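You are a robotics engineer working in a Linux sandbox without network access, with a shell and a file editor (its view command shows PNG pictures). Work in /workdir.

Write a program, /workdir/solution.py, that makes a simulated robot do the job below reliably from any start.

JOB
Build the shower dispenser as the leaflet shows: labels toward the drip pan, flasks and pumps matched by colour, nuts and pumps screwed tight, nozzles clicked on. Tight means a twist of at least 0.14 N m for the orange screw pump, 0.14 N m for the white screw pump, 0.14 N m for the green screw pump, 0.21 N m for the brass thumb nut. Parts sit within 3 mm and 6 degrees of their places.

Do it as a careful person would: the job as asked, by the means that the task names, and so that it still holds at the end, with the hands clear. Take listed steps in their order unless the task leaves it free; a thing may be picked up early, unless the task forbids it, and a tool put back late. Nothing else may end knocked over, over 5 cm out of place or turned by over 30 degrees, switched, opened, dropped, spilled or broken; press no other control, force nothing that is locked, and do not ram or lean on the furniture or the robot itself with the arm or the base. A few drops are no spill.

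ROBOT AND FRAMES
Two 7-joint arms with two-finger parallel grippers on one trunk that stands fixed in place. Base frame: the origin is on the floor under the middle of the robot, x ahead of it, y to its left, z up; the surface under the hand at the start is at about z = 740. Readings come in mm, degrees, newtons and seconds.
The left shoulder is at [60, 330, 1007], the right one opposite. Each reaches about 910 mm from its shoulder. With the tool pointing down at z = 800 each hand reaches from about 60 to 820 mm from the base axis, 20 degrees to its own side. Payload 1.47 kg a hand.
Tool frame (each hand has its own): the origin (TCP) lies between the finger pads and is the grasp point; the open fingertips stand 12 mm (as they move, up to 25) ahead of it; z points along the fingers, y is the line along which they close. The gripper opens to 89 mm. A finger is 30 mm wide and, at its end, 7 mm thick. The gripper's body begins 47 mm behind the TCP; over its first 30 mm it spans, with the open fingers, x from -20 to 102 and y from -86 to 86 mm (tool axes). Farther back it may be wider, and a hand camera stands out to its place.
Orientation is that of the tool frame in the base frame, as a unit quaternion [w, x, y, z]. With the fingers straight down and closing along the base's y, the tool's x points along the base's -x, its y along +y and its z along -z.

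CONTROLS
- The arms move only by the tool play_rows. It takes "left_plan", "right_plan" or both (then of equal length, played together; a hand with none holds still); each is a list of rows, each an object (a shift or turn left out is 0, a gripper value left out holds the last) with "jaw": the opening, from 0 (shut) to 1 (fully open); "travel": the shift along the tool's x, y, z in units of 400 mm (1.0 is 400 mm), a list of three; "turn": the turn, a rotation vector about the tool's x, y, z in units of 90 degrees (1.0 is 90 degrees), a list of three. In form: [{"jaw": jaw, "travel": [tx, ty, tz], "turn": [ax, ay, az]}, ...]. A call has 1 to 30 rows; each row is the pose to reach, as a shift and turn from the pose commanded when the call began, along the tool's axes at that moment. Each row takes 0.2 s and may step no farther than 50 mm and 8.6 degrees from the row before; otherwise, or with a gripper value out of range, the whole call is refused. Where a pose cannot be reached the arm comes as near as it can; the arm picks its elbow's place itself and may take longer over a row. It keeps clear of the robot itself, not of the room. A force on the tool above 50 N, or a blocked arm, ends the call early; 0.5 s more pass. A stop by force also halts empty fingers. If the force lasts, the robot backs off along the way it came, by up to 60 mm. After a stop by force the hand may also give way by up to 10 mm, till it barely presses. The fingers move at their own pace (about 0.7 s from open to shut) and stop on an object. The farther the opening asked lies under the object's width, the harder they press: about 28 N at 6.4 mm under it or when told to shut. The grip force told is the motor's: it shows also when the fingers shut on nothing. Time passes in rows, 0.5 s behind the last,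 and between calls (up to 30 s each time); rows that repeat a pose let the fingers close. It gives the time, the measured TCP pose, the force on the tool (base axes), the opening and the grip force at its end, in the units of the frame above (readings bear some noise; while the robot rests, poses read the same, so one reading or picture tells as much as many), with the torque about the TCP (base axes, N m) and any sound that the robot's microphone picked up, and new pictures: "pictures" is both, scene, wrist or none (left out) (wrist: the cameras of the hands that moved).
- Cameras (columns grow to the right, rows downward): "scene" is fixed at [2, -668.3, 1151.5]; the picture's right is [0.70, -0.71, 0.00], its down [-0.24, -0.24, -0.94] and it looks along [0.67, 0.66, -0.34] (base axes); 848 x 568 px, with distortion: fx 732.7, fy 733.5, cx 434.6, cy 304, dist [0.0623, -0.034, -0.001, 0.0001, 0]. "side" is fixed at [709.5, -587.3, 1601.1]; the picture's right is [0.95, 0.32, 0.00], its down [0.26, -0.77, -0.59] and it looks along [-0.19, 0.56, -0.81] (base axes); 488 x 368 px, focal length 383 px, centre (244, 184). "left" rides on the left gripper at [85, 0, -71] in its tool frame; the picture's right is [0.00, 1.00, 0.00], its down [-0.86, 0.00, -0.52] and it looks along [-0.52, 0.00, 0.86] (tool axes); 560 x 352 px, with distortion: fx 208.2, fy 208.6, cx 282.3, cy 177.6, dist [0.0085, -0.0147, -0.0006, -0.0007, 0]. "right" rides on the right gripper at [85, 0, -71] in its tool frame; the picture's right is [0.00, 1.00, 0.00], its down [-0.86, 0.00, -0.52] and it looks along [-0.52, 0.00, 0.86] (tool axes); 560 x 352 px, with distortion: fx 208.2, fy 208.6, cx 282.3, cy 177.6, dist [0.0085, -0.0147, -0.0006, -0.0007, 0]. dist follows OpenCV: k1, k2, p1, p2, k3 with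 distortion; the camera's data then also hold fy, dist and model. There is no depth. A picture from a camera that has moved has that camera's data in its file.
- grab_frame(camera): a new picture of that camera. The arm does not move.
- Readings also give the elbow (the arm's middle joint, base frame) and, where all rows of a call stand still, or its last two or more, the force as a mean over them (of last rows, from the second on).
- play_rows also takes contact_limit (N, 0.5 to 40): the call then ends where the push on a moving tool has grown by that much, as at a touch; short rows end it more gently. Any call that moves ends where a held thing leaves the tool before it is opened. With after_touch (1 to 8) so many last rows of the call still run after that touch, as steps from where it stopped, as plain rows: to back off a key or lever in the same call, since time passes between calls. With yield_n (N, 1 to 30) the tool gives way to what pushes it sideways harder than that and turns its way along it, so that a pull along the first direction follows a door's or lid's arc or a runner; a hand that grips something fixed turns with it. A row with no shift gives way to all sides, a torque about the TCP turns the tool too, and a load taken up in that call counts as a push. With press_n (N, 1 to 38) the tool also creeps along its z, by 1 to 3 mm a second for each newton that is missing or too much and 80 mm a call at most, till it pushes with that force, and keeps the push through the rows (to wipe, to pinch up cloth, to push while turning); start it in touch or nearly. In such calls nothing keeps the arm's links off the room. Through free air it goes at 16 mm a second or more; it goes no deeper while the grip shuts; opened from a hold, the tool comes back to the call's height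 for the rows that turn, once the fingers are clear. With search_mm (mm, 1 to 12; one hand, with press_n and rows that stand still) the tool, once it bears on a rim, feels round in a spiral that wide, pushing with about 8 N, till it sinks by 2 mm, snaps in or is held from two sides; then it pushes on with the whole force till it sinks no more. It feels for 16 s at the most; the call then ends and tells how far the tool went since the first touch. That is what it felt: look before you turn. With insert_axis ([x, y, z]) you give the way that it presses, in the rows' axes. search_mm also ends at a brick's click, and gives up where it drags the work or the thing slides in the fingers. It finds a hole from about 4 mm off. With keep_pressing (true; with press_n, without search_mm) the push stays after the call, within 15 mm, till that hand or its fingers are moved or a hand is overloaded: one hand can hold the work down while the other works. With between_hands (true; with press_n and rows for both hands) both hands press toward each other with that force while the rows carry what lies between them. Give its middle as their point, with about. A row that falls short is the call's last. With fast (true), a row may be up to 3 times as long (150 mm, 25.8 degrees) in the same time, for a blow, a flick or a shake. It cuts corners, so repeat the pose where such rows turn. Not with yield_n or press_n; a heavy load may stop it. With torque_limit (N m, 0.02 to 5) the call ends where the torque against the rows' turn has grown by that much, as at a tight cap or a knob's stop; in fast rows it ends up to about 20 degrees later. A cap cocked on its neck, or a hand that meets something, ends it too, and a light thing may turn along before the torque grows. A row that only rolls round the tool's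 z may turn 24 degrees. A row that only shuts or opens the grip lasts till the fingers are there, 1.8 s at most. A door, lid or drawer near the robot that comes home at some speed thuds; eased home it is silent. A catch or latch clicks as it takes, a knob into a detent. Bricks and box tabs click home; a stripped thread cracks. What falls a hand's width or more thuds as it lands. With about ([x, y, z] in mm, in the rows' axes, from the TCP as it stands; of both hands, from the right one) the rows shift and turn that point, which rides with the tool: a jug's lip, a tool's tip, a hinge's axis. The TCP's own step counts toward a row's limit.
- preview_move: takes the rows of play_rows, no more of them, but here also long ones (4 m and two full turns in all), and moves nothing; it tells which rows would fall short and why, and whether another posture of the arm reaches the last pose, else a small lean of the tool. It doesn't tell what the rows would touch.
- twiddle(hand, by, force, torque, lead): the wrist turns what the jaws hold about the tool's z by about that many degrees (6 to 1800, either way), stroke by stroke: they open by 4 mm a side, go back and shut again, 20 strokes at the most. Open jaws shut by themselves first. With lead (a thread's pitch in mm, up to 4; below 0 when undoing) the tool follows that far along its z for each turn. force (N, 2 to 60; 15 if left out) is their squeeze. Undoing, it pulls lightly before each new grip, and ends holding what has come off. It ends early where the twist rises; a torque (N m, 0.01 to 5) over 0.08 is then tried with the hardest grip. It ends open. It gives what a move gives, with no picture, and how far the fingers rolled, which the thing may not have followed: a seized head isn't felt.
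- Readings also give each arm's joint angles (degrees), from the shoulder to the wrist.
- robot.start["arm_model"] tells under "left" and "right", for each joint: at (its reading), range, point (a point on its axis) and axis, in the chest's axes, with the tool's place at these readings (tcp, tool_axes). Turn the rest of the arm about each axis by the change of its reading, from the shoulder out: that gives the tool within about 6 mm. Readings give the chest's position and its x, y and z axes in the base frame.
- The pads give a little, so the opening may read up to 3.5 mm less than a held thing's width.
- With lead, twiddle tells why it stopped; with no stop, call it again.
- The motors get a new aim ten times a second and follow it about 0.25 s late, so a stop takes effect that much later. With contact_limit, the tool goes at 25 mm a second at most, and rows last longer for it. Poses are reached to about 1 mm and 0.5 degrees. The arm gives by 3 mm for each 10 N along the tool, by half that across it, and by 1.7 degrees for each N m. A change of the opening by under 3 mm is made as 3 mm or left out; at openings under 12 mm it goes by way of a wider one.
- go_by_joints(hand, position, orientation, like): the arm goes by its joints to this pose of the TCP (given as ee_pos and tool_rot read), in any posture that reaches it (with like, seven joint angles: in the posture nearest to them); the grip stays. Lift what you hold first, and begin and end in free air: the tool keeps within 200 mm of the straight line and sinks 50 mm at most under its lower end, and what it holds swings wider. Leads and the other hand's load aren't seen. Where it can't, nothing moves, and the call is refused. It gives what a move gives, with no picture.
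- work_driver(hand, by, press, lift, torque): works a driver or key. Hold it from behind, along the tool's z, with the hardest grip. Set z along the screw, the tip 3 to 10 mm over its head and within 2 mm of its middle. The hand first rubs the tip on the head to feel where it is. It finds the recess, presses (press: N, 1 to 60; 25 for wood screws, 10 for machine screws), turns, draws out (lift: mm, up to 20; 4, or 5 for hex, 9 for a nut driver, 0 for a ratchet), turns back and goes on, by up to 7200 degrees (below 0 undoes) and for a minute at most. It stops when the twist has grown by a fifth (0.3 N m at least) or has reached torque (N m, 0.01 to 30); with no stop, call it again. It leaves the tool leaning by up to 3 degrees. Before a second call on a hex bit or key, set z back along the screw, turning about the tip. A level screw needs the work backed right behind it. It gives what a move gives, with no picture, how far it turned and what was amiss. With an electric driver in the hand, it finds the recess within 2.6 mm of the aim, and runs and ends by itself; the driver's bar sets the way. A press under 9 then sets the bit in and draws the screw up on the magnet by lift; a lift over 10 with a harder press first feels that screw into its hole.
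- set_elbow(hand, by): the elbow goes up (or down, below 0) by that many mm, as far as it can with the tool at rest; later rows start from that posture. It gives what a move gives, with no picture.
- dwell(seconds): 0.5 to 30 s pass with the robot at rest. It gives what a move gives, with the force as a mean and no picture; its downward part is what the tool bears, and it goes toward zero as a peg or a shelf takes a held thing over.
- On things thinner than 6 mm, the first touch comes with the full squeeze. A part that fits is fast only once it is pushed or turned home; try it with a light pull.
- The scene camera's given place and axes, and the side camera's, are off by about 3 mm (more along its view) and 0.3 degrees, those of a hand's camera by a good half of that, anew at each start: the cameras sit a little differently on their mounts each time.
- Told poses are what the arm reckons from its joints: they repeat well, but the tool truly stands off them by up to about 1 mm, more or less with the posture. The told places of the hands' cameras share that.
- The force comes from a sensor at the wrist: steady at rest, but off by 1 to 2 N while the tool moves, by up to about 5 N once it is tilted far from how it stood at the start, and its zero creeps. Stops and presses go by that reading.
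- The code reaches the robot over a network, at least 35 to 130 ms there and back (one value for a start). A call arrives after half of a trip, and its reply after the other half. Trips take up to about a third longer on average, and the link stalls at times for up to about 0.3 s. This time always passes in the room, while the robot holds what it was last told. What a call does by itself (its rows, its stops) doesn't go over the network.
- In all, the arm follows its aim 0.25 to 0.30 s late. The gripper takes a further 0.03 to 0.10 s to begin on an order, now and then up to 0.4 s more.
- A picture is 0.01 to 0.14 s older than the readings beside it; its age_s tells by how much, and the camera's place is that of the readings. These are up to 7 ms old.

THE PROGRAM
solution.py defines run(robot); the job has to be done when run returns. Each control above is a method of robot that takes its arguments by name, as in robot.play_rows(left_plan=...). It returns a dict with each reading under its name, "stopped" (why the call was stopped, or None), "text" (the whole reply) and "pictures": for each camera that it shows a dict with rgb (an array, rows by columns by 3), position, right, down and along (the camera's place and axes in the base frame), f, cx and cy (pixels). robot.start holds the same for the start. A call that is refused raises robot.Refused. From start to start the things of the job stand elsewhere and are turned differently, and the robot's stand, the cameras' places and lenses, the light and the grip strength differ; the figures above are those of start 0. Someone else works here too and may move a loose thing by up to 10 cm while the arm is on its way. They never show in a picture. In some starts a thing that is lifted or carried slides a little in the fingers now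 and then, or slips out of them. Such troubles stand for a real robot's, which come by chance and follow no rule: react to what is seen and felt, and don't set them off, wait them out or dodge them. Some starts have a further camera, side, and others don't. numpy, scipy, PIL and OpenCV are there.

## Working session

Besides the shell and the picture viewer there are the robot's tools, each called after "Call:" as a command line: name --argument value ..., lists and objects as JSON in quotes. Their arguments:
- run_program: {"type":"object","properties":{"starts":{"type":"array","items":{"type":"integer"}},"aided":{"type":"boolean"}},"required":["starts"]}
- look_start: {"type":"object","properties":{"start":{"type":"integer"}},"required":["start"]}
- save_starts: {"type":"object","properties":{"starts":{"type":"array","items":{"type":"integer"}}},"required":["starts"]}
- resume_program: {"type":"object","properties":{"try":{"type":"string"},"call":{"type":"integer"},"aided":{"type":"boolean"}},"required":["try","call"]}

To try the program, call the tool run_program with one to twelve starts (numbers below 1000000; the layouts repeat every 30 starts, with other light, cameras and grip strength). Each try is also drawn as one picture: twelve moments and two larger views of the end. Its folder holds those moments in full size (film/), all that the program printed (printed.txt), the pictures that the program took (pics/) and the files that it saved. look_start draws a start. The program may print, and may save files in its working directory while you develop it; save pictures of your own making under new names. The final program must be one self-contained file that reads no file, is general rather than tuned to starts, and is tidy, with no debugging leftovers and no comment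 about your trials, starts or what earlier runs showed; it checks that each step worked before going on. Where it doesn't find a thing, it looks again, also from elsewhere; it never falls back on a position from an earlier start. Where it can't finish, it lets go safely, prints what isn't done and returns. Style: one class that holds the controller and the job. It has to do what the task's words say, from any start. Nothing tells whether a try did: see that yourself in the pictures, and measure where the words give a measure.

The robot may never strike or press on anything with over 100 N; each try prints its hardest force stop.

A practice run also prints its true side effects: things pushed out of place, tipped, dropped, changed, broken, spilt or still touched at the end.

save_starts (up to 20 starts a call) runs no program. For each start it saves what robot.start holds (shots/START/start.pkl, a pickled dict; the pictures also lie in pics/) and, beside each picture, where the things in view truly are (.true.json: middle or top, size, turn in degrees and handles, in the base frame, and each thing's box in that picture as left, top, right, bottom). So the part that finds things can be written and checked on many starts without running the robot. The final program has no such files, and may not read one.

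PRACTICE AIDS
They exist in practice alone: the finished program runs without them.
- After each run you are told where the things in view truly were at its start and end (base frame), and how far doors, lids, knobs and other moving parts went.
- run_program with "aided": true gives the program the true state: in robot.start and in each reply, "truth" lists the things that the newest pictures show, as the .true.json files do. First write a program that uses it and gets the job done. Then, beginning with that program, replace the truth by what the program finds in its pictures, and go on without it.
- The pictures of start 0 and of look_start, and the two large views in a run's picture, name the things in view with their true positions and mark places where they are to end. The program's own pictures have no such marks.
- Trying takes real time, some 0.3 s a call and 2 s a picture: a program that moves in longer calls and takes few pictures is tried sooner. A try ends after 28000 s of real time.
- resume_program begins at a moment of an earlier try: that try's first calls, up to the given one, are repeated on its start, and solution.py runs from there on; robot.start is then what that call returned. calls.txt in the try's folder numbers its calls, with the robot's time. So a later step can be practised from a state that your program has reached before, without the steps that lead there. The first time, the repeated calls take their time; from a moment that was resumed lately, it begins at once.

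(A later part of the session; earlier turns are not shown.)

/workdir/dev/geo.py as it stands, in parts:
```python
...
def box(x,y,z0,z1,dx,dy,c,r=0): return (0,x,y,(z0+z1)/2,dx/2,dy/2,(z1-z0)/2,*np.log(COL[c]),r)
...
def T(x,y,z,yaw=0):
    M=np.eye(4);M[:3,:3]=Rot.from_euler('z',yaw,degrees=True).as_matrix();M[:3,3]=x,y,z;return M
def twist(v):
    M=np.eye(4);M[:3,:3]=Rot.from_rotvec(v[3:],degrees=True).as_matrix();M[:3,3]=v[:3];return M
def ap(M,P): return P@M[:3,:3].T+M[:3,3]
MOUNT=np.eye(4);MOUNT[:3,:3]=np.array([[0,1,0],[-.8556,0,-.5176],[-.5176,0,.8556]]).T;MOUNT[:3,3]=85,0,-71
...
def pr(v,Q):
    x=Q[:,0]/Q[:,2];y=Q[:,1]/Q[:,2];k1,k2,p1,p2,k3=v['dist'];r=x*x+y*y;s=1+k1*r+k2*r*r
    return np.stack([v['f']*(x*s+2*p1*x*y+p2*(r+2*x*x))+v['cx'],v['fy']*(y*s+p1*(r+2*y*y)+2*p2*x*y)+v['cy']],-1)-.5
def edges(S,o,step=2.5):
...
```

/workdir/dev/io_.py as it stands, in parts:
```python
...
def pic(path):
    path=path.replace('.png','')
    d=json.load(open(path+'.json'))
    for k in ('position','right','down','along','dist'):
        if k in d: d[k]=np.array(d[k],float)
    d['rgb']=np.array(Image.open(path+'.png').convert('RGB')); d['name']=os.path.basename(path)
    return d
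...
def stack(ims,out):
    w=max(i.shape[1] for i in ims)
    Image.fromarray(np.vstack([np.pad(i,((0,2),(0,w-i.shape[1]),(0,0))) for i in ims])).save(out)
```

Call:
run_program --starts '[0,1,2,3,9,12,14,16,20,23,24,28]'

```text
start 0: the program ran to its end; ended at 47 s after 17 calls; force stops 0; side effects: none; picture: runs/005_start0/film.png
truly, at the start (base frame, mm): dispenser base middle [600.0, -40.0, 809.0], turned -88.0 degrees; square shampoo flask middle [756.0, 351.0, 803.0], turned -65.0 degrees; square conditioner flask middle [645.0, 188.0, 803.0], turned -101.0 degrees; square body wash flask middle [723.0, 243.0, 803.0], turned -70.0 degrees; yoke plate middle [715.0, 0.0, 759.0], turned -90.0 degrees; post sleeve middle [439.0, 167.0, 793.0], turned -95.0 degrees; post sleeve middle [587.0, 269.0, 793.0], turned -80.0 degrees; blue drip pan middle [515.0, 330.0, 750.0], turned -91.0 degrees; drip grid middle [446.0, 26.0, 755.0], turned -96.0 degrees; orange screw pump middle [670.0, -300.0, 803.0], turned -90.0 degrees; black nozzle middle [527.0, -219.0, 749.0], turned -96.0 degrees; white screw pump middle [670.0, -360.0, 803.0], turned -90.0 degrees; black nozzle middle [500.0, -290.0, 749.0], turned -107.0 degrees; green screw pump middle [670.0, -240.0, 803.0], turned -90.0 degrees; black nozzle middle [495.0, -385.0, 749.0], turned -116.0 degrees; brass thumb nut middle [406.0, -128.0, 750.0], turned -84.0 degrees
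truly, at the end (base frame, mm): dispenser base middle [600.0, -40.0, 809.0], turned -88.0 degrees; square shampoo flask middle [756.0, 351.0, 803.0], turned -65.0 degrees; square conditioner flask middle [645.0, 188.0, 803.0], turned -101.0 degrees; square body wash flask middle [723.0, 243.0, 803.0], turned -70.0 degrees; yoke plate middle [715.0, 0.0, 759.0], turned -90.0 degrees; post sleeve middle [439.0, 167.0, 793.0], turned -95.0 degrees; post sleeve middle [587.0, 269.0, 793.0], turned -80.0 degrees; blue drip pan middle [515.0, 330.0, 750.0], turned -91.0 degrees; drip grid middle [446.0, 26.0, 755.0], turned -96.0 degrees; orange screw pump middle [670.0, -300.0, 803.0], turned -90.0 degrees; black nozzle middle [527.0, -219.0, 749.0], turned -96.0 degrees; white screw pump middle [670.0, -360.0, 803.0], turned -90.0 degrees; black nozzle middle [500.0, -290.0, 749.0], turned -107.0 degrees; green screw pump middle [670.0, -240.0, 803.0], turned -90.0 degrees; black nozzle middle [495.0, -385.0, 749.0], turned -116.0 degrees; brass thumb nut middle [406.0, -128.0, 750.0], turned -84.0 degrees

start 1: the program ran to its end; ended at 49 s after 17 calls; force stops 0; side effects: none; picture: runs/005_start1/film.png
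truly, at the start (base frame, mm): dispenser base middle [538.0, -43.0, 809.0], turned -89.0 degrees; square shampoo flask middle [769.0, 381.0, 803.0], turned -101.0 degrees; square conditioner flask middle [723.0, 202.0, 803.0], turned -82.0 degrees; square body wash flask middle [683.0, 345.0, 803.0], turned -124.0 degrees; yoke plate middle [715.0, 0.0, 759.0], turned -90.0 degrees; post sleeve middle [578.0, 237.0, 793.0], turned -66.0 degrees; post sleeve middle [615.0, 166.0, 793.0], turned -79.0 degrees; blue drip pan middle [446.0, 273.0, 750.0], turned -90.0 degrees; drip grid middle [422.0, -7.0, 755.0], turned -98.0 degrees; orange screw pump middle [670.0, -300.0, 803.0], turned -90.0 degrees; black nozzle middle [550.0, -243.0, 749.0], turned -107.0 degrees; white screw pump middle [670.0, -360.0, 803.0], turned -90.0 degrees; black nozzle middle [567.0, -317.0, 749.0], turned -60.0 degrees; green screw pump middle [670.0, -240.0, 803.0], turned -90.0 degrees; black nozzle middle [447.0, -318.0, 749.0], turned -92.0 degrees; brass thumb nut middle [402.0, -126.0, 750.0], turned -86.0 degrees
truly, at the end (base frame, mm): dispenser base middle [538.0, -43.0, 809.0], turned -89.0 degrees; square shampoo flask middle [769.0, 381.0, 803.0], turned -101.0 degrees; square conditioner flask middle [723.0, 202.0, 803.0], turned -82.0 degrees; square body wash flask middle [683.0, 345.0, 803.0], turned -124.0 degrees; yoke plate middle [715.0, 0.0, 759.0], turned -90.0 degrees; post sleeve middle [578.0, 237.0, 793.0], turned -66.0 degrees; post sleeve middle [615.0, 166.0, 793.0], turned -79.0 degrees; blue drip pan middle [446.0, 273.0, 750.0], turned -90.0 degrees; drip grid middle [422.0, -7.0, 755.0], turned -98.0 degrees; orange screw pump middle [670.0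, -300.0, 803.0], turned -90.0 degrees; black nozzle middle [550.0, -243.0, 749.0], turned -107.0 degrees; white screw pump middle [670.0, -360.0, 803.0], turned -90.0 degrees; black nozzle middle [567.0, -317.0, 749.0], turned -60.0 degrees; green screw pump middle [670.0, -240.0, 803.0], turned -90.0 degrees; black nozzle middle [447.0, -318.0, 749.0], turned -92.0 degrees; brass thumb nut middle [402.0, -126.0, 750.0], turned -86.0 degrees

start 2: the program ran to its end; ended at 48 s after 17 calls; force stops 0; side effects: none; picture: runs/005_start2/film.png
truly, at the start (base frame, mm): dispenser base middle [579.0, -26.0, 809.0], turned -100.0 degrees; square shampoo flask middle [590.0, 366.0, 803.0], turned -72.0 degrees; square conditioner flask middle [688.0, 237.0, 803.0], turned -74.0 degrees; square body wash flask middle [709.0, 319.0, 803.0], turned -99.0 degrees; yoke plate middle [715.0, 0.0, 759.0], turned -90.0 degrees; post sleeve middle [626.0, 232.0, 793.0], turned -68.0 degrees; post sleeve middle [528.0, 311.0, 793.0], turned -112.0 degrees; blue drip pan middle [429.0, 182.0, 750.0], turned -86.0 degrees; drip grid middle [459.0, -78.0, 755.0], turned -90.0 degrees; orange screw pump middle [670.0, -300.0, 803.0], turned -90.0 degrees; black nozzle middle [529.0, -223.0, 749.0], turned -119.0 degrees; white screw pump middle [670.0, -360.0, 803.0], turned -90.0 degrees; black nozzle middle [565.0, -306.0, 749.0], turned -116.0 degrees; green screw pump middle [670.0, -240.0, 803.0], turned -90.0 degrees; black nozzle middle [573.0, -413.0, 749.0], turned -109.0 degrees; brass thumb nut middle [435.0, -238.0, 750.0], turned -99.0 degrees
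truly, at the end (base frame, mm): dispenser base middle [579.0, -26.0, 809.0], turned -100.0 degrees; square shampoo flask middle [590.0, 366.0, 803.0], turned -72.0 degrees; square conditioner flask middle [688.0, 237.0, 803.0], turned -74.0 degrees; square body wash flask middle [709.0, 319.0, 803.0], turned -99.0 degrees; yoke plate middle [715.0, 0.0, 759.0], turned -90.0 degrees; post sleeve middle [626.0, 232.0, 793.0], turned -68.0 degrees; post sleeve middle [528.0, 311.0, 793.0], turned -112.0 degrees; blue drip pan middle [429.0, 182.0, 750.0], turned -86.0 degrees; drip grid middle [459.0, -78.0, 755.0], turned -90.0 degrees; orange screw pump middle [670.0, -300.0, 803.0], turned -90.0 degrees; black nozzle middle [529.0, -223.0, 749.0], turned -119.0 degrees; white screw pump middle [670.0, -360.0, 803.0], turned -90.0 degrees; black nozzle middle [565.0, -306.0, 749.0], turned -116.0 degrees; green screw pump middle [670.0, -240.0, 803.0], turned -90.0 degrees; black nozzle middle [573.0, -413.0, 749.0], turned -109.0 degrees; brass thumb nut middle [435.0, -238.0, 750.0], turned -99.0 degrees

start 3: the program ran to its end; ended at 46 s after 17 calls; force stops 0; side effects: none; picture: runs/005_start3/film.png
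truly, at the start (base frame, mm): dispenser base middle [586.0, -31.0, 809.0], turned -79.0 degrees; square shampoo flask middle [664.0, 378.0, 803.0], turned -64.0 degrees; square conditioner flask middle [695.0, 242.0, 803.0], turned -97.0 degrees; square body wash flask middle [767.0, 256.0, 803.0], turned -113.0 degrees; yoke plate middle [715.0, 0.0, 759.0], turned -90.0 degrees; post sleeve middle [663.0, 176.0, 793.0], turned -86.0 degrees; post sleeve middle [569.0, 188.0, 793.0], turned -67.0 degrees; blue drip pan middle [491.0, 257.0, 750.0], turned -101.0 degrees; drip grid middle [463.0, -96.0, 755.0], turned -92.0 degrees; orange screw pump middle [670.0, -300.0, 803.0], turned -90.0 degrees; black nozzle middle [582.0, -216.0, 749.0], turned -100.0 degrees; white screw pump middle [670.0, -360.0, 803.0], turned -90.0 degrees; black nozzle middle [535.0, -290.0, 749.0], turned -81.0 degrees; green screw pump middle [670.0, -240.0, 803.0], turned -90.0 degrees; black nozzle middle [459.0, -382.0, 749.0], turned -52.0 degrees; brass thumb nut middle [417.0, -222.0, 750.0], turned -82.0 degrees
truly, at the end (base frame, mm): dispenser base middle [586.0, -31.0, 809.0], turned -79.0 degrees; square shampoo flask middle [664.0, 378.0, 803.0], turned -64.0 degrees; square conditioner flask middle [695.0, 242.0, 803.0], turned -97.0 degrees; square body wash flask middle [767.0, 256.0, 803.0], turned -113.0 degrees; yoke plate middle [715.0, 0.0, 759.0], turned -90.0 degrees; post sleeve middle [663.0, 176.0, 793.0], turned -86.0 degrees; post sleeve middle [569.0, 188.0, 793.0], turned -67.0 degrees; blue drip pan middle [491.0, 257.0, 750.0], turned -101.0 degrees; drip grid middle [463.0, -96.0, 755.0], turned -92.0 degrees; orange screw pump middle [670.0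, -300.0, 803.0], turned -90.0 degrees; black nozzle middle [582.0, -216.0, 749.0], turned -100.0 degrees; white screw pump middle [670.0, -360.0, 803.0], turned -90.0 degrees; black nozzle middle [535.0, -290.0, 749.0], turned -81.0 degrees; green screw pump middle [670.0, -240.0, 803.0], turned -90.0 degrees; black nozzle middle [459.0, -382.0, 749.0], turned -52.0 degrees; brass thumb nut middle [417.0, -222.0, 750.0], turned -82.0 degrees

start 9: the program ran to its end; ended at 47 s after 17 calls; force stops 0; side effects: none; picture: runs/005_start9/film.png
truly, at the start (base frame, mm): dispenser base middle [573.0, -2.0, 809.0], turned -75.0 degrees; square shampoo flask middle [697.0, 381.0, 803.0], turned -121.0 degrees; square conditioner flask middle [629.0, 238.0, 803.0], turned -111.0 degrees; square body wash flask middle [780.0, 218.0, 803.0], turned -115.0 degrees; yoke plate middle [715.0, 0.0, 759.0], turned -90.0 degrees; post sleeve middle [568.0, 233.0, 793.0], turned -118.0 degrees; post sleeve middle [640.0, 342.0, 793.0], turned -80.0 degrees; blue drip pan middle [493.0, 272.0, 750.0], turned -105.0 degrees; drip grid middle [438.0, 54.0, 755.0], turned -91.0 degrees; orange screw pump middle [670.0, -300.0, 803.0], turned -90.0 degrees; black nozzle middle [539.0, -230.0, 749.0], turned -95.0 degrees; white screw pump middle [670.0, -360.0, 803.0], turned -90.0 degrees; black nozzle middle [530.0, -288.0, 749.0], turned -114.0 degrees; green screw pump middle [670.0, -240.0, 803.0], turned -90.0 degrees; black nozzle middle [556.0, -408.0, 749.0], turned -67.0 degrees; brass thumb nut middle [441.0, -260.0, 750.0], turned -56.0 degrees
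truly, at the end (base frame, mm): dispenser base middle [573.0, -2.0, 809.0], turned -75.0 degrees; square shampoo flask middle [697.0, 381.0, 803.0], turned -121.0 degrees; square conditioner flask middle [629.0, 238.0, 803.0], turned -111.0 degrees; square body wash flask middle [780.0, 218.0, 803.0], turned -115.0 degrees; yoke plate middle [715.0, 0.0, 759.0], turned -90.0 degrees; post sleeve middle [568.0, 233.0, 793.0], turned -118.0 degrees; post sleeve middle [640.0, 342.0, 793.0], turned -80.0 degrees; blue drip pan middle [493.0, 272.0, 750.0], turned -105.0 degrees; drip grid middle [438.0, 54.0, 755.0], turned -91.0 degrees; orange screw pump middle [670.0, -300.0, 803.0], turned -90.0 degrees; black nozzle middle [539.0, -230.0, 749.0], turned -95.0 degrees; white screw pump middle [670.0, -360.0, 803.0], turned -90.0 degrees; black nozzle middle [530.0, -288.0, 749.0], turned -114.0 degrees; green screw pump middle [670.0, -240.0, 803.0], turned -90.0 degrees; black nozzle middle [556.0, -408.0, 749.0], turned -67.0 degrees; brass thumb nut middle [441.0, -260.0, 750.0], turned -56.0 degrees

start 12: the program ran to its end; ended at 47 s after 17 calls; force stops 0; side effects: none; picture: runs/005_start12/film.png
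truly, at the start (base frame, mm): dispenser base middle [553.0, 21.0, 809.0], turned -99.0 degrees; square shampoo flask middle [767.0, 272.0, 803.0], turned -120.0 degrees; square conditioner flask middle [691.0, 213.0, 803.0], turned -78.0 degrees; square body wash flask middle [625.0, 295.0, 803.0], turned -113.0 degrees; yoke plate middle [715.0, 0.0, 759.0], turned -90.0 degrees; post sleeve middle [547.0, 250.0, 793.0], turned -70.0 degrees; post sleeve middle [540.0, 301.0, 793.0], turned -63.0 degrees; blue drip pan middle [449.0, 317.0, 750.0], turned -111.0 degrees; drip grid middle [421.0, -50.0, 755.0], turned -96.0 degrees; orange screw pump middle [670.0, -300.0, 803.0], turned -90.0 degrees; black nozzle middle [648.0, -161.0, 749.0], turned -85.0 degrees; white screw pump middle [670.0, -360.0, 803.0], turned -90.0 degrees; black nozzle middle [552.0, -236.0, 749.0], turned -128.0 degrees; green screw pump middle [670.0, -240.0, 803.0], turned -90.0 degrees; black nozzle middle [513.0, -324.0, 749.0], turned -76.0 degrees; brass thumb nut middle [451.0, -243.0, 750.0], turned -68.0 degrees
truly, at the end (base frame, mm): dispenser base middle [553.0, 21.0, 809.0], turned -99.0 degrees; square shampoo flask middle [767.0, 272.0, 803.0], turned -120.0 degrees; square conditioner flask middle [691.0, 213.0, 803.0], turned -78.0 degrees; square body wash flask middle [625.0, 295.0, 803.0], turned -113.0 degrees; yoke plate middle [715.0, 0.0, 759.0], turned -90.0 degrees; post sleeve middle [547.0, 250.0, 793.0], turned -70.0 degrees; post sleeve middle [540.0, 301.0, 793.0], turned -63.0 degrees; blue drip pan middle [449.0, 317.0, 750.0], turned -111.0 degrees; drip grid middle [421.0, -50.0, 755.0], turned -96.0 degrees; orange screw pump middle [670.0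, -300.0, 803.0], turned -90.0 degrees; black nozzle middle [648.0, -161.0, 749.0], turned -85.0 degrees; white screw pump middle [670.0, -360.0, 803.0], turned -90.0 degrees; black nozzle middle [552.0, -236.0, 749.0], turned -128.0 degrees; green screw pump middle [670.0, -240.0, 803.0], turned -90.0 degrees; black nozzle middle [513.0, -324.0, 749.0], turned -76.0 degrees; brass thumb nut middle [451.0, -243.0, 750.0], turned -68.0 degrees

start 14: the program ran to its end; ended at 47 s after 17 calls; force stops 0; side effects: none; picture: runs/005_start14/film.png
truly, at the start (base frame, mm): dispenser base middle [540.0, -33.0, 809.0], turned -89.0 degrees; square shampoo flask middle [568.0, 383.0, 803.0], turned -94.0 degrees; square conditioner flask middle [700.0, 211.0, 803.0], turned -103.0 degrees; square body wash flask middle [590.0, 176.0, 803.0], turned -84.0 degrees; yoke plate middle [715.0, 0.0, 759.0], turned -90.0 degrees; post sleeve middle [558.0, 233.0, 793.0], turned -66.0 degrees; post sleeve middle [604.0, 290.0, 793.0], turned -64.0 degrees; blue drip pan middle [467.0, 251.0, 750.0], turned -83.0 degrees; drip grid middle [424.0, -73.0, 755.0], turned -99.0 degrees; orange screw pump middle [670.0, -300.0, 803.0], turned -90.0 degrees; black nozzle middle [563.0, -246.0, 749.0], turned -129.0 degrees; white screw pump middle [670.0, -360.0, 803.0], turned -90.0 degrees; black nozzle middle [571.0, -301.0, 749.0], turned -82.0 degrees; green screw pump middle [670.0, -240.0, 803.0], turned -90.0 degrees; black nozzle middle [491.0, -395.0, 749.0], turned -101.0 degrees; brass thumb nut middle [464.0, -232.0, 750.0], turned -85.0 degrees
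truly, at the end (base frame, mm): dispenser base middle [540.0, -33.0, 809.0], turned -89.0 degrees; square shampoo flask middle [568.0, 383.0, 803.0], turned -94.0 degrees; square conditioner flask middle [700.0, 211.0, 803.0], turned -103.0 degrees; square body wash flask middle [590.0, 176.0, 803.0], turned -84.0 degrees; yoke plate middle [715.0, 0.0, 759.0], turned -90.0 degrees; post sleeve middle [558.0, 233.0, 793.0], turned -66.0 degrees; post sleeve middle [604.0, 290.0, 793.0], turned -64.0 degrees; blue drip pan middle [467.0, 251.0, 750.0], turned -83.0 degrees; drip grid middle [424.0, -73.0, 755.0], turned -99.0 degrees; orange screw pump middle [670.0, -300.0, 803.0], turned -90.0 degrees; black nozzle middle [563.0, -246.0, 749.0], turned -129.0 degrees; white screw pump middle [670.0, -360.0, 803.0], turned -90.0 degrees; black nozzle middle [571.0, -301.0, 749.0], turned -82.0 degrees; green screw pump middle [670.0, -240.0, 803.0], turned -90.0 degrees; black nozzle middle [491.0, -395.0, 749.0], turned -101.0 degrees; brass thumb nut middle [464.0, -232.0, 750.0], turned -85.0 degrees

start 16: the program ran to its end; ended at 47 s after 17 calls; force stops 0; side effects: none; picture: runs/005_start16/film.png
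truly, at the start (base frame, mm): dispenser base middle [594.0, 22.0, 809.0], turned -88.0 degrees; square shampoo flask middle [571.0, 365.0, 803.0], turned -55.0 degrees; square conditioner flask middle [673.0, 233.0, 803.0], turned -101.0 degrees; square body wash flask middle [759.0, 286.0, 803.0], turned -76.0 degrees; yoke plate middle [715.0, 0.0, 759.0], turned -90.0 degrees; post sleeve middle [598.0, 203.0, 793.0], turned -84.0 degrees; post sleeve middle [551.0, 304.0, 793.0], turned -116.0 degrees; blue drip pan middle [444.0, 225.0, 750.0], turned -68.0 degrees; drip grid middle [460.0, -101.0, 755.0], turned -86.0 degrees; orange screw pump middle [670.0, -300.0, 803.0], turned -90.0 degrees; black nozzle middle [548.0, -258.0, 749.0], turned -92.0 degrees; white screw pump middle [670.0, -360.0, 803.0], turned -90.0 degrees; black nozzle middle [415.0, -269.0, 749.0], turned -97.0 degrees; green screw pump middle [670.0, -240.0, 803.0], turned -90.0 degrees; black nozzle middle [546.0, -369.0, 749.0], turned -106.0 degrees; brass thumb nut middle [456.0, -221.0, 750.0], turned -92.0 degrees
truly, at the end (base frame, mm): dispenser base middle [594.0, 22.0, 809.0], turned -88.0 degrees; square shampoo flask middle [571.0, 365.0, 803.0], turned -55.0 degrees; square conditioner flask middle [673.0, 233.0, 803.0], turned -101.0 degrees; square body wash flask middle [759.0, 286.0, 803.0], turned -76.0 degrees; yoke plate middle [715.0, 0.0, 759.0], turned -90.0 degrees; post sleeve middle [598.0, 203.0, 793.0], turned -84.0 degrees; post sleeve middle [551.0, 304.0, 793.0], turned -116.0 degrees; blue drip pan middle [444.0, 225.0, 750.0], turned -68.0 degrees; drip grid middle [460.0, -101.0, 755.0], turned -86.0 degrees; orange screw pump middle [670.0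, -300.0, 803.0], turned -90.0 degrees; black nozzle middle [548.0, -258.0, 749.0], turned -92.0 degrees; white screw pump middle [670.0, -360.0, 803.0], turned -90.0 degrees; black nozzle middle [415.0, -269.0, 749.0], turned -97.0 degrees; green screw pump middle [670.0, -240.0, 803.0], turned -90.0 degrees; black nozzle middle [546.0, -369.0, 749.0], turned -106.0 degrees; brass thumb nut middle [456.0, -221.0, 750.0], turned -92.0 degrees

start 20: the program ran to its end; ended at 48 s after 17 calls; force stops 0; side effects: none; picture: runs/005_start20/film.png
truly, at the start (base frame, mm): dispenser base middle [544.0, -9.0, 809.0], turned -91.0 degrees; square shampoo flask middle [728.0, 341.0, 803.0], turned -90.0 degrees; square conditioner flask middle [663.0, 232.0, 803.0], turned -88.0 degrees; square body wash flask middle [781.0, 224.0, 803.0], turned -102.0 degrees; yoke plate middle [715.0, 0.0, 759.0], turned -90.0 degrees; post sleeve middle [558.0, 214.0, 793.0], turned -81.0 degrees; post sleeve middle [607.0, 171.0, 793.0], turned -65.0 degrees; blue drip pan middle [483.0, 248.0, 750.0], turned -89.0 degrees; drip grid middle [425.0, 68.0, 755.0], turned -90.0 degrees; orange screw pump middle [670.0, -300.0, 803.0], turned -90.0 degrees; black nozzle middle [556.0, -223.0, 749.0], turned -101.0 degrees; white screw pump middle [670.0, -360.0, 803.0], turned -90.0 degrees; black nozzle middle [483.0, -277.0, 749.0], turned -99.0 degrees; green screw pump middle [670.0, -240.0, 803.0], turned -90.0 degrees; black nozzle middle [558.0, -286.0, 749.0], turned -106.0 degrees; brass thumb nut middle [487.0, -204.0, 750.0], turned -117.0 degrees
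truly, at the end (base frame, mm): dispenser base middle [544.0, -9.0, 809.0], turned -91.0 degrees; square shampoo flask middle [728.0, 341.0, 803.0], turned -90.0 degrees; square conditioner flask middle [663.0, 232.0, 803.0], turned -88.0 degrees; square body wash flask middle [781.0, 224.0, 803.0], turned -102.0 degrees; yoke plate middle [715.0, 0.0, 759.0], turned -90.0 degrees; post sleeve middle [558.0, 214.0, 793.0], turned -81.0 degrees; post sleeve middle [607.0, 171.0, 793.0], turned -65.0 degrees; blue drip pan middle [483.0, 248.0, 750.0], turned -89.0 degrees; drip grid middle [425.0, 68.0, 755.0], turned -90.0 degrees; orange screw pump middle [670.0, -300.0, 803.0], turned -90.0 degrees; black nozzle middle [556.0, -223.0, 749.0], turned -101.0 degrees; white screw pump middle [670.0, -360.0, 803.0], turned -90.0 degrees; black nozzle middle [483.0, -277.0, 749.0], turned -99.0 degrees; green screw pump middle [670.0, -240.0, 803.0], turned -90.0 degrees; black nozzle middle [558.0, -286.0, 749.0], turned -106.0 degrees; brass thumb nut middle [487.0, -204.0, 750.0], turned -117.0 degrees

start 23: the program ran to its end; ended at 49 s after 17 calls; force stops 0; side effects: none; picture: runs/005_start23/film.png
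truly, at the start (base frame, mm): dispenser base middle [561.0, -44.0, 809.0], turned -99.0 degrees; square shampoo flask middle [596.0, 411.0, 803.0], turned -97.0 degrees; square conditioner flask middle [536.0, 158.0, 803.0], turned -60.0 degrees; square body wash flask middle [655.0, 300.0, 803.0], turned -59.0 degrees; yoke plate middle [715.0, 0.0, 759.0], turned -90.0 degrees; post sleeve middle [463.0, 217.0, 793.0], turned -64.0 degrees; post sleeve middle [584.0, 263.0, 793.0], turned -91.0 degrees; blue drip pan middle [516.0, 312.0, 750.0], turned -90.0 degrees; drip grid middle [427.0, 47.0, 755.0], turned -100.0 degrees; orange screw pump middle [670.0, -300.0, 803.0], turned -90.0 degrees; black nozzle middle [549.0, -232.0, 749.0], turned -102.0 degrees; white screw pump middle [670.0, -360.0, 803.0], turned -90.0 degrees; black nozzle middle [567.0, -281.0, 749.0], turned -75.0 degrees; green screw pump middle [670.0, -240.0, 803.0], turned -90.0 degrees; black nozzle middle [494.0, -381.0, 749.0], turned -100.0 degrees; brass thumb nut middle [490.0, -264.0, 750.0], turned -96.0 degrees
truly, at the end (base frame, mm): dispenser base middle [561.0, -44.0, 809.0], turned -99.0 degrees; square shampoo flask middle [596.0, 411.0, 803.0], turned -97.0 degrees; square conditioner flask middle [536.0, 158.0, 803.0], turned -60.0 degrees; square body wash flask middle [655.0, 300.0, 803.0], turned -59.0 degrees; yoke plate middle [715.0, 0.0, 759.0], turned -90.0 degrees; post sleeve middle [463.0, 217.0, 793.0], turned -64.0 degrees; post sleeve middle [584.0, 263.0, 793.0], turned -91.0 degrees; blue drip pan middle [516.0, 312.0, 750.0], turned -90.0 degrees; drip grid middle [427.0, 47.0, 755.0], turned -100.0 degrees; orange screw pump middle [670.0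, -300.0, 803.0], turned -90.0 degrees; black nozzle middle [549.0, -232.0, 749.0], turned -102.0 degrees; white screw pump middle [670.0, -360.0, 803.0], turned -90.0 degrees; black nozzle middle [567.0, -281.0, 749.0], turned -75.0 degrees; green screw pump middle [670.0, -240.0, 803.0], turned -90.0 degrees; black nozzle middle [494.0, -381.0, 749.0], turned -100.0 degrees; brass thumb nut middle [490.0, -264.0, 750.0], turned -96.0 degrees

start 24: the program ran to its end; ended at 46 s after 17 calls; force stops 0; side effects: none; picture: runs/005_start24/film.png
truly, at the start (base frame, mm): dispenser base middle [565.0, -48.0, 809.0], turned -97.0 degrees; square shampoo flask middle [646.0, 437.0, 803.0], turned -76.0 degrees; square conditioner flask middle [540.0, 153.0, 803.0], turned -64.0 degrees; square body wash flask middle [710.0, 242.0, 803.0], turned -77.0 degrees; yoke plate middle [715.0, 0.0, 759.0], turned -90.0 degrees; post sleeve middle [445.0, 147.0, 793.0], turned -58.0 degrees; post sleeve middle [604.0, 337.0, 793.0], turned -120.0 degrees; blue drip pan middle [496.0, 322.0, 750.0], turned -81.0 degrees; drip grid middle [428.0, -53.0, 755.0], turned -103.0 degrees; orange screw pump middle [670.0, -300.0, 803.0], turned -90.0 degrees; black nozzle middle [580.0, -243.0, 749.0], turned -103.0 degrees; white screw pump middle [670.0, -360.0, 803.0], turned -90.0 degrees; black nozzle middle [580.0, -316.0, 749.0], turned -113.0 degrees; green screw pump middle [670.0, -240.0, 803.0], turned -90.0 degrees; black nozzle middle [431.0, -336.0, 749.0], turned -62.0 degrees; brass thumb nut middle [466.0, -237.0, 750.0], turned -99.0 degrees
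truly, at the end (base frame, mm): dispenser base middle [565.0, -48.0, 809.0], turned -97.0 degrees; square shampoo flask middle [646.0, 437.0, 803.0], turned -76.0 degrees; square conditioner flask middle [540.0, 153.0, 803.0], turned -64.0 degrees; square body wash flask middle [710.0, 242.0, 803.0], turned -77.0 degrees; yoke plate middle [715.0, 0.0, 759.0], turned -90.0 degrees; post sleeve middle [445.0, 147.0, 793.0], turned -58.0 degrees; post sleeve middle [604.0, 337.0, 793.0], turned -120.0 degrees; blue drip pan middle [496.0, 322.0, 750.0], turned -81.0 degrees; drip grid middle [428.0, -53.0, 755.0], turned -103.0 degrees; orange screw pump middle [670.0, -300.0, 803.0], turned -90.0 degrees; black nozzle middle [580.0, -243.0, 749.0], turned -103.0 degrees; white screw pump middle [670.0, -360.0, 803.0], turned -90.0 degrees; black nozzle middle [580.0, -316.0, 749.0], turned -113.0 degrees; green screw pump middle [670.0, -240.0, 803.0], turned -90.0 degrees; black nozzle middle [431.0, -336.0, 749.0], turned -62.0 degrees; brass thumb nut middle [466.0, -237.0, 750.0], turned -99.0 degrees

start 28: the program ran to its end; ended at 48 s after 17 calls; force stops 0; side effects: none; picture: runs/005_start28/film.png
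truly, at the start (base frame, mm): dispenser base middle [569.0, -38.0, 809.0], turned -80.0 degrees; square shampoo flask middle [581.0, 432.0, 803.0], turned -98.0 degrees; square conditioner flask middle [603.0, 153.0, 803.0], turned -99.0 degrees; square body wash flask middle [681.0, 244.0, 803.0], turned -80.0 degrees; yoke plate middle [715.0, 0.0, 759.0], turned -90.0 degrees; post sleeve middle [467.0, 198.0, 793.0], turned -109.0 degrees; post sleeve middle [588.0, 304.0, 793.0], turned -76.0 degrees; blue drip pan middle [462.0, 333.0, 750.0], turned -74.0 degrees; drip grid middle [438.0, -13.0, 755.0], turned -98.0 degrees; orange screw pump middle [670.0, -300.0, 803.0], turned -90.0 degrees; black nozzle middle [562.0, -249.0, 749.0], turned -104.0 degrees; white screw pump middle [670.0, -360.0, 803.0], turned -90.0 degrees; black nozzle middle [462.0, -326.0, 749.0], turned -86.0 degrees; green screw pump middle [670.0, -240.0, 803.0], turned -90.0 degrees; black nozzle middle [472.0, -370.0, 749.0], turned -80.0 degrees; brass thumb nut middle [412.0, -192.0, 750.0], turned -60.0 degrees
truly, at the end (base frame, mm): dispenser base middle [569.0, -38.0, 809.0], turned -80.0 degrees; square shampoo flask middle [581.0, 432.0, 803.0], turned -98.0 degrees; square conditioner flask middle [603.0, 153.0, 803.0], turned -99.0 degrees; square body wash flask middle [681.0, 244.0, 803.0], turned -80.0 degrees; yoke plate middle [715.0, 0.0, 759.0], turned -90.0 degrees; post sleeve middle [467.0, 198.0, 793.0], turned -109.0 degrees; post sleeve middle [588.0, 304.0, 793.0], turned -76.0 degrees; blue drip pan middle [462.0, 333.0, 750.0], turned -74.0 degrees; drip grid middle [438.0, -13.0, 755.0], turned -98.0 degrees; orange screw pump middle [670.0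, -300.0, 803.0], turned -90.0 degrees; black nozzle middle [562.0, -249.0, 749.0], turned -104.0 degrees; white screw pump middle [670.0, -360.0, 803.0], turned -90.0 degrees; black nozzle middle [462.0, -326.0, 749.0], turned -86.0 degrees; green screw pump middle [670.0, -240.0, 803.0], turned -90.0 degrees; black nozzle middle [472.0, -370.0, 749.0], turned -80.0 degrees; brass thumb nut middle [412.0, -192.0, 750.0], turned -60.0 degrees
```

```bash
cd /workdir; ls runs
```

```text
003_start0
004_start0
005_start0
005_start1
005_start12
005_start14
005_start16
005_start2
005_start20
005_start23
005_start24
005_start28
005_start3
005_start9
```

```bash
cd /workdir
cat > dev/q.py <<'E'
from geo import *
P='runs/004_start0/pics/'
m=T(-2.57,-1.08,2.37)@MOUNT@twist(np.array([0,0,0,-.1,.03,.31]));mi=np.linalg.inv(m)
ims=[]
for n,w in(('059_left',88.7),('086_left',44.4),('088_left',22.2)):
    v=pic(P+n);tip=12+55*np.sqrt(1-((w-18)/110)**2)-42.04
    im=cv2.resize((255*(v['rgb']/255.)**.55).astype('u1'),None,fx=4,fy=4,interpolation=cv2.INTER_CUBIC)
    S=np.array([box(0,-(w/2+3.5),tip-39,tip,30,7,'black')])
    I,U,Tn=edges(S,np.zeros(3),1.5)
    for u in pr(v,ap(mi,S[I,1:4]+U*S[I,4:7])): cv2.circle(im,tuple(np.round(u*4+1.5).astype(int)),1,(255,0,255),-1)
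    ims.append(im[760:,200:2000] if w>80 else im[760:,670:1570])
stack([ims[0],np.hstack(ims[1:])],'v/a.png')
E
python3 dev/q.py; grep jaw runs/004_start0/printed.txt | sed 's/.* w / /' | cut -c1-12 | tr '\n' ' '; cat runs/005_start*/printed.txt | cut -c1-200 | head
```

```text
 88.7 0.0 J   66.6 0.1 J   44.9 0.0 J   22.1 0.1 J   0.0 22.4 J   88.7 0.2 J  
```

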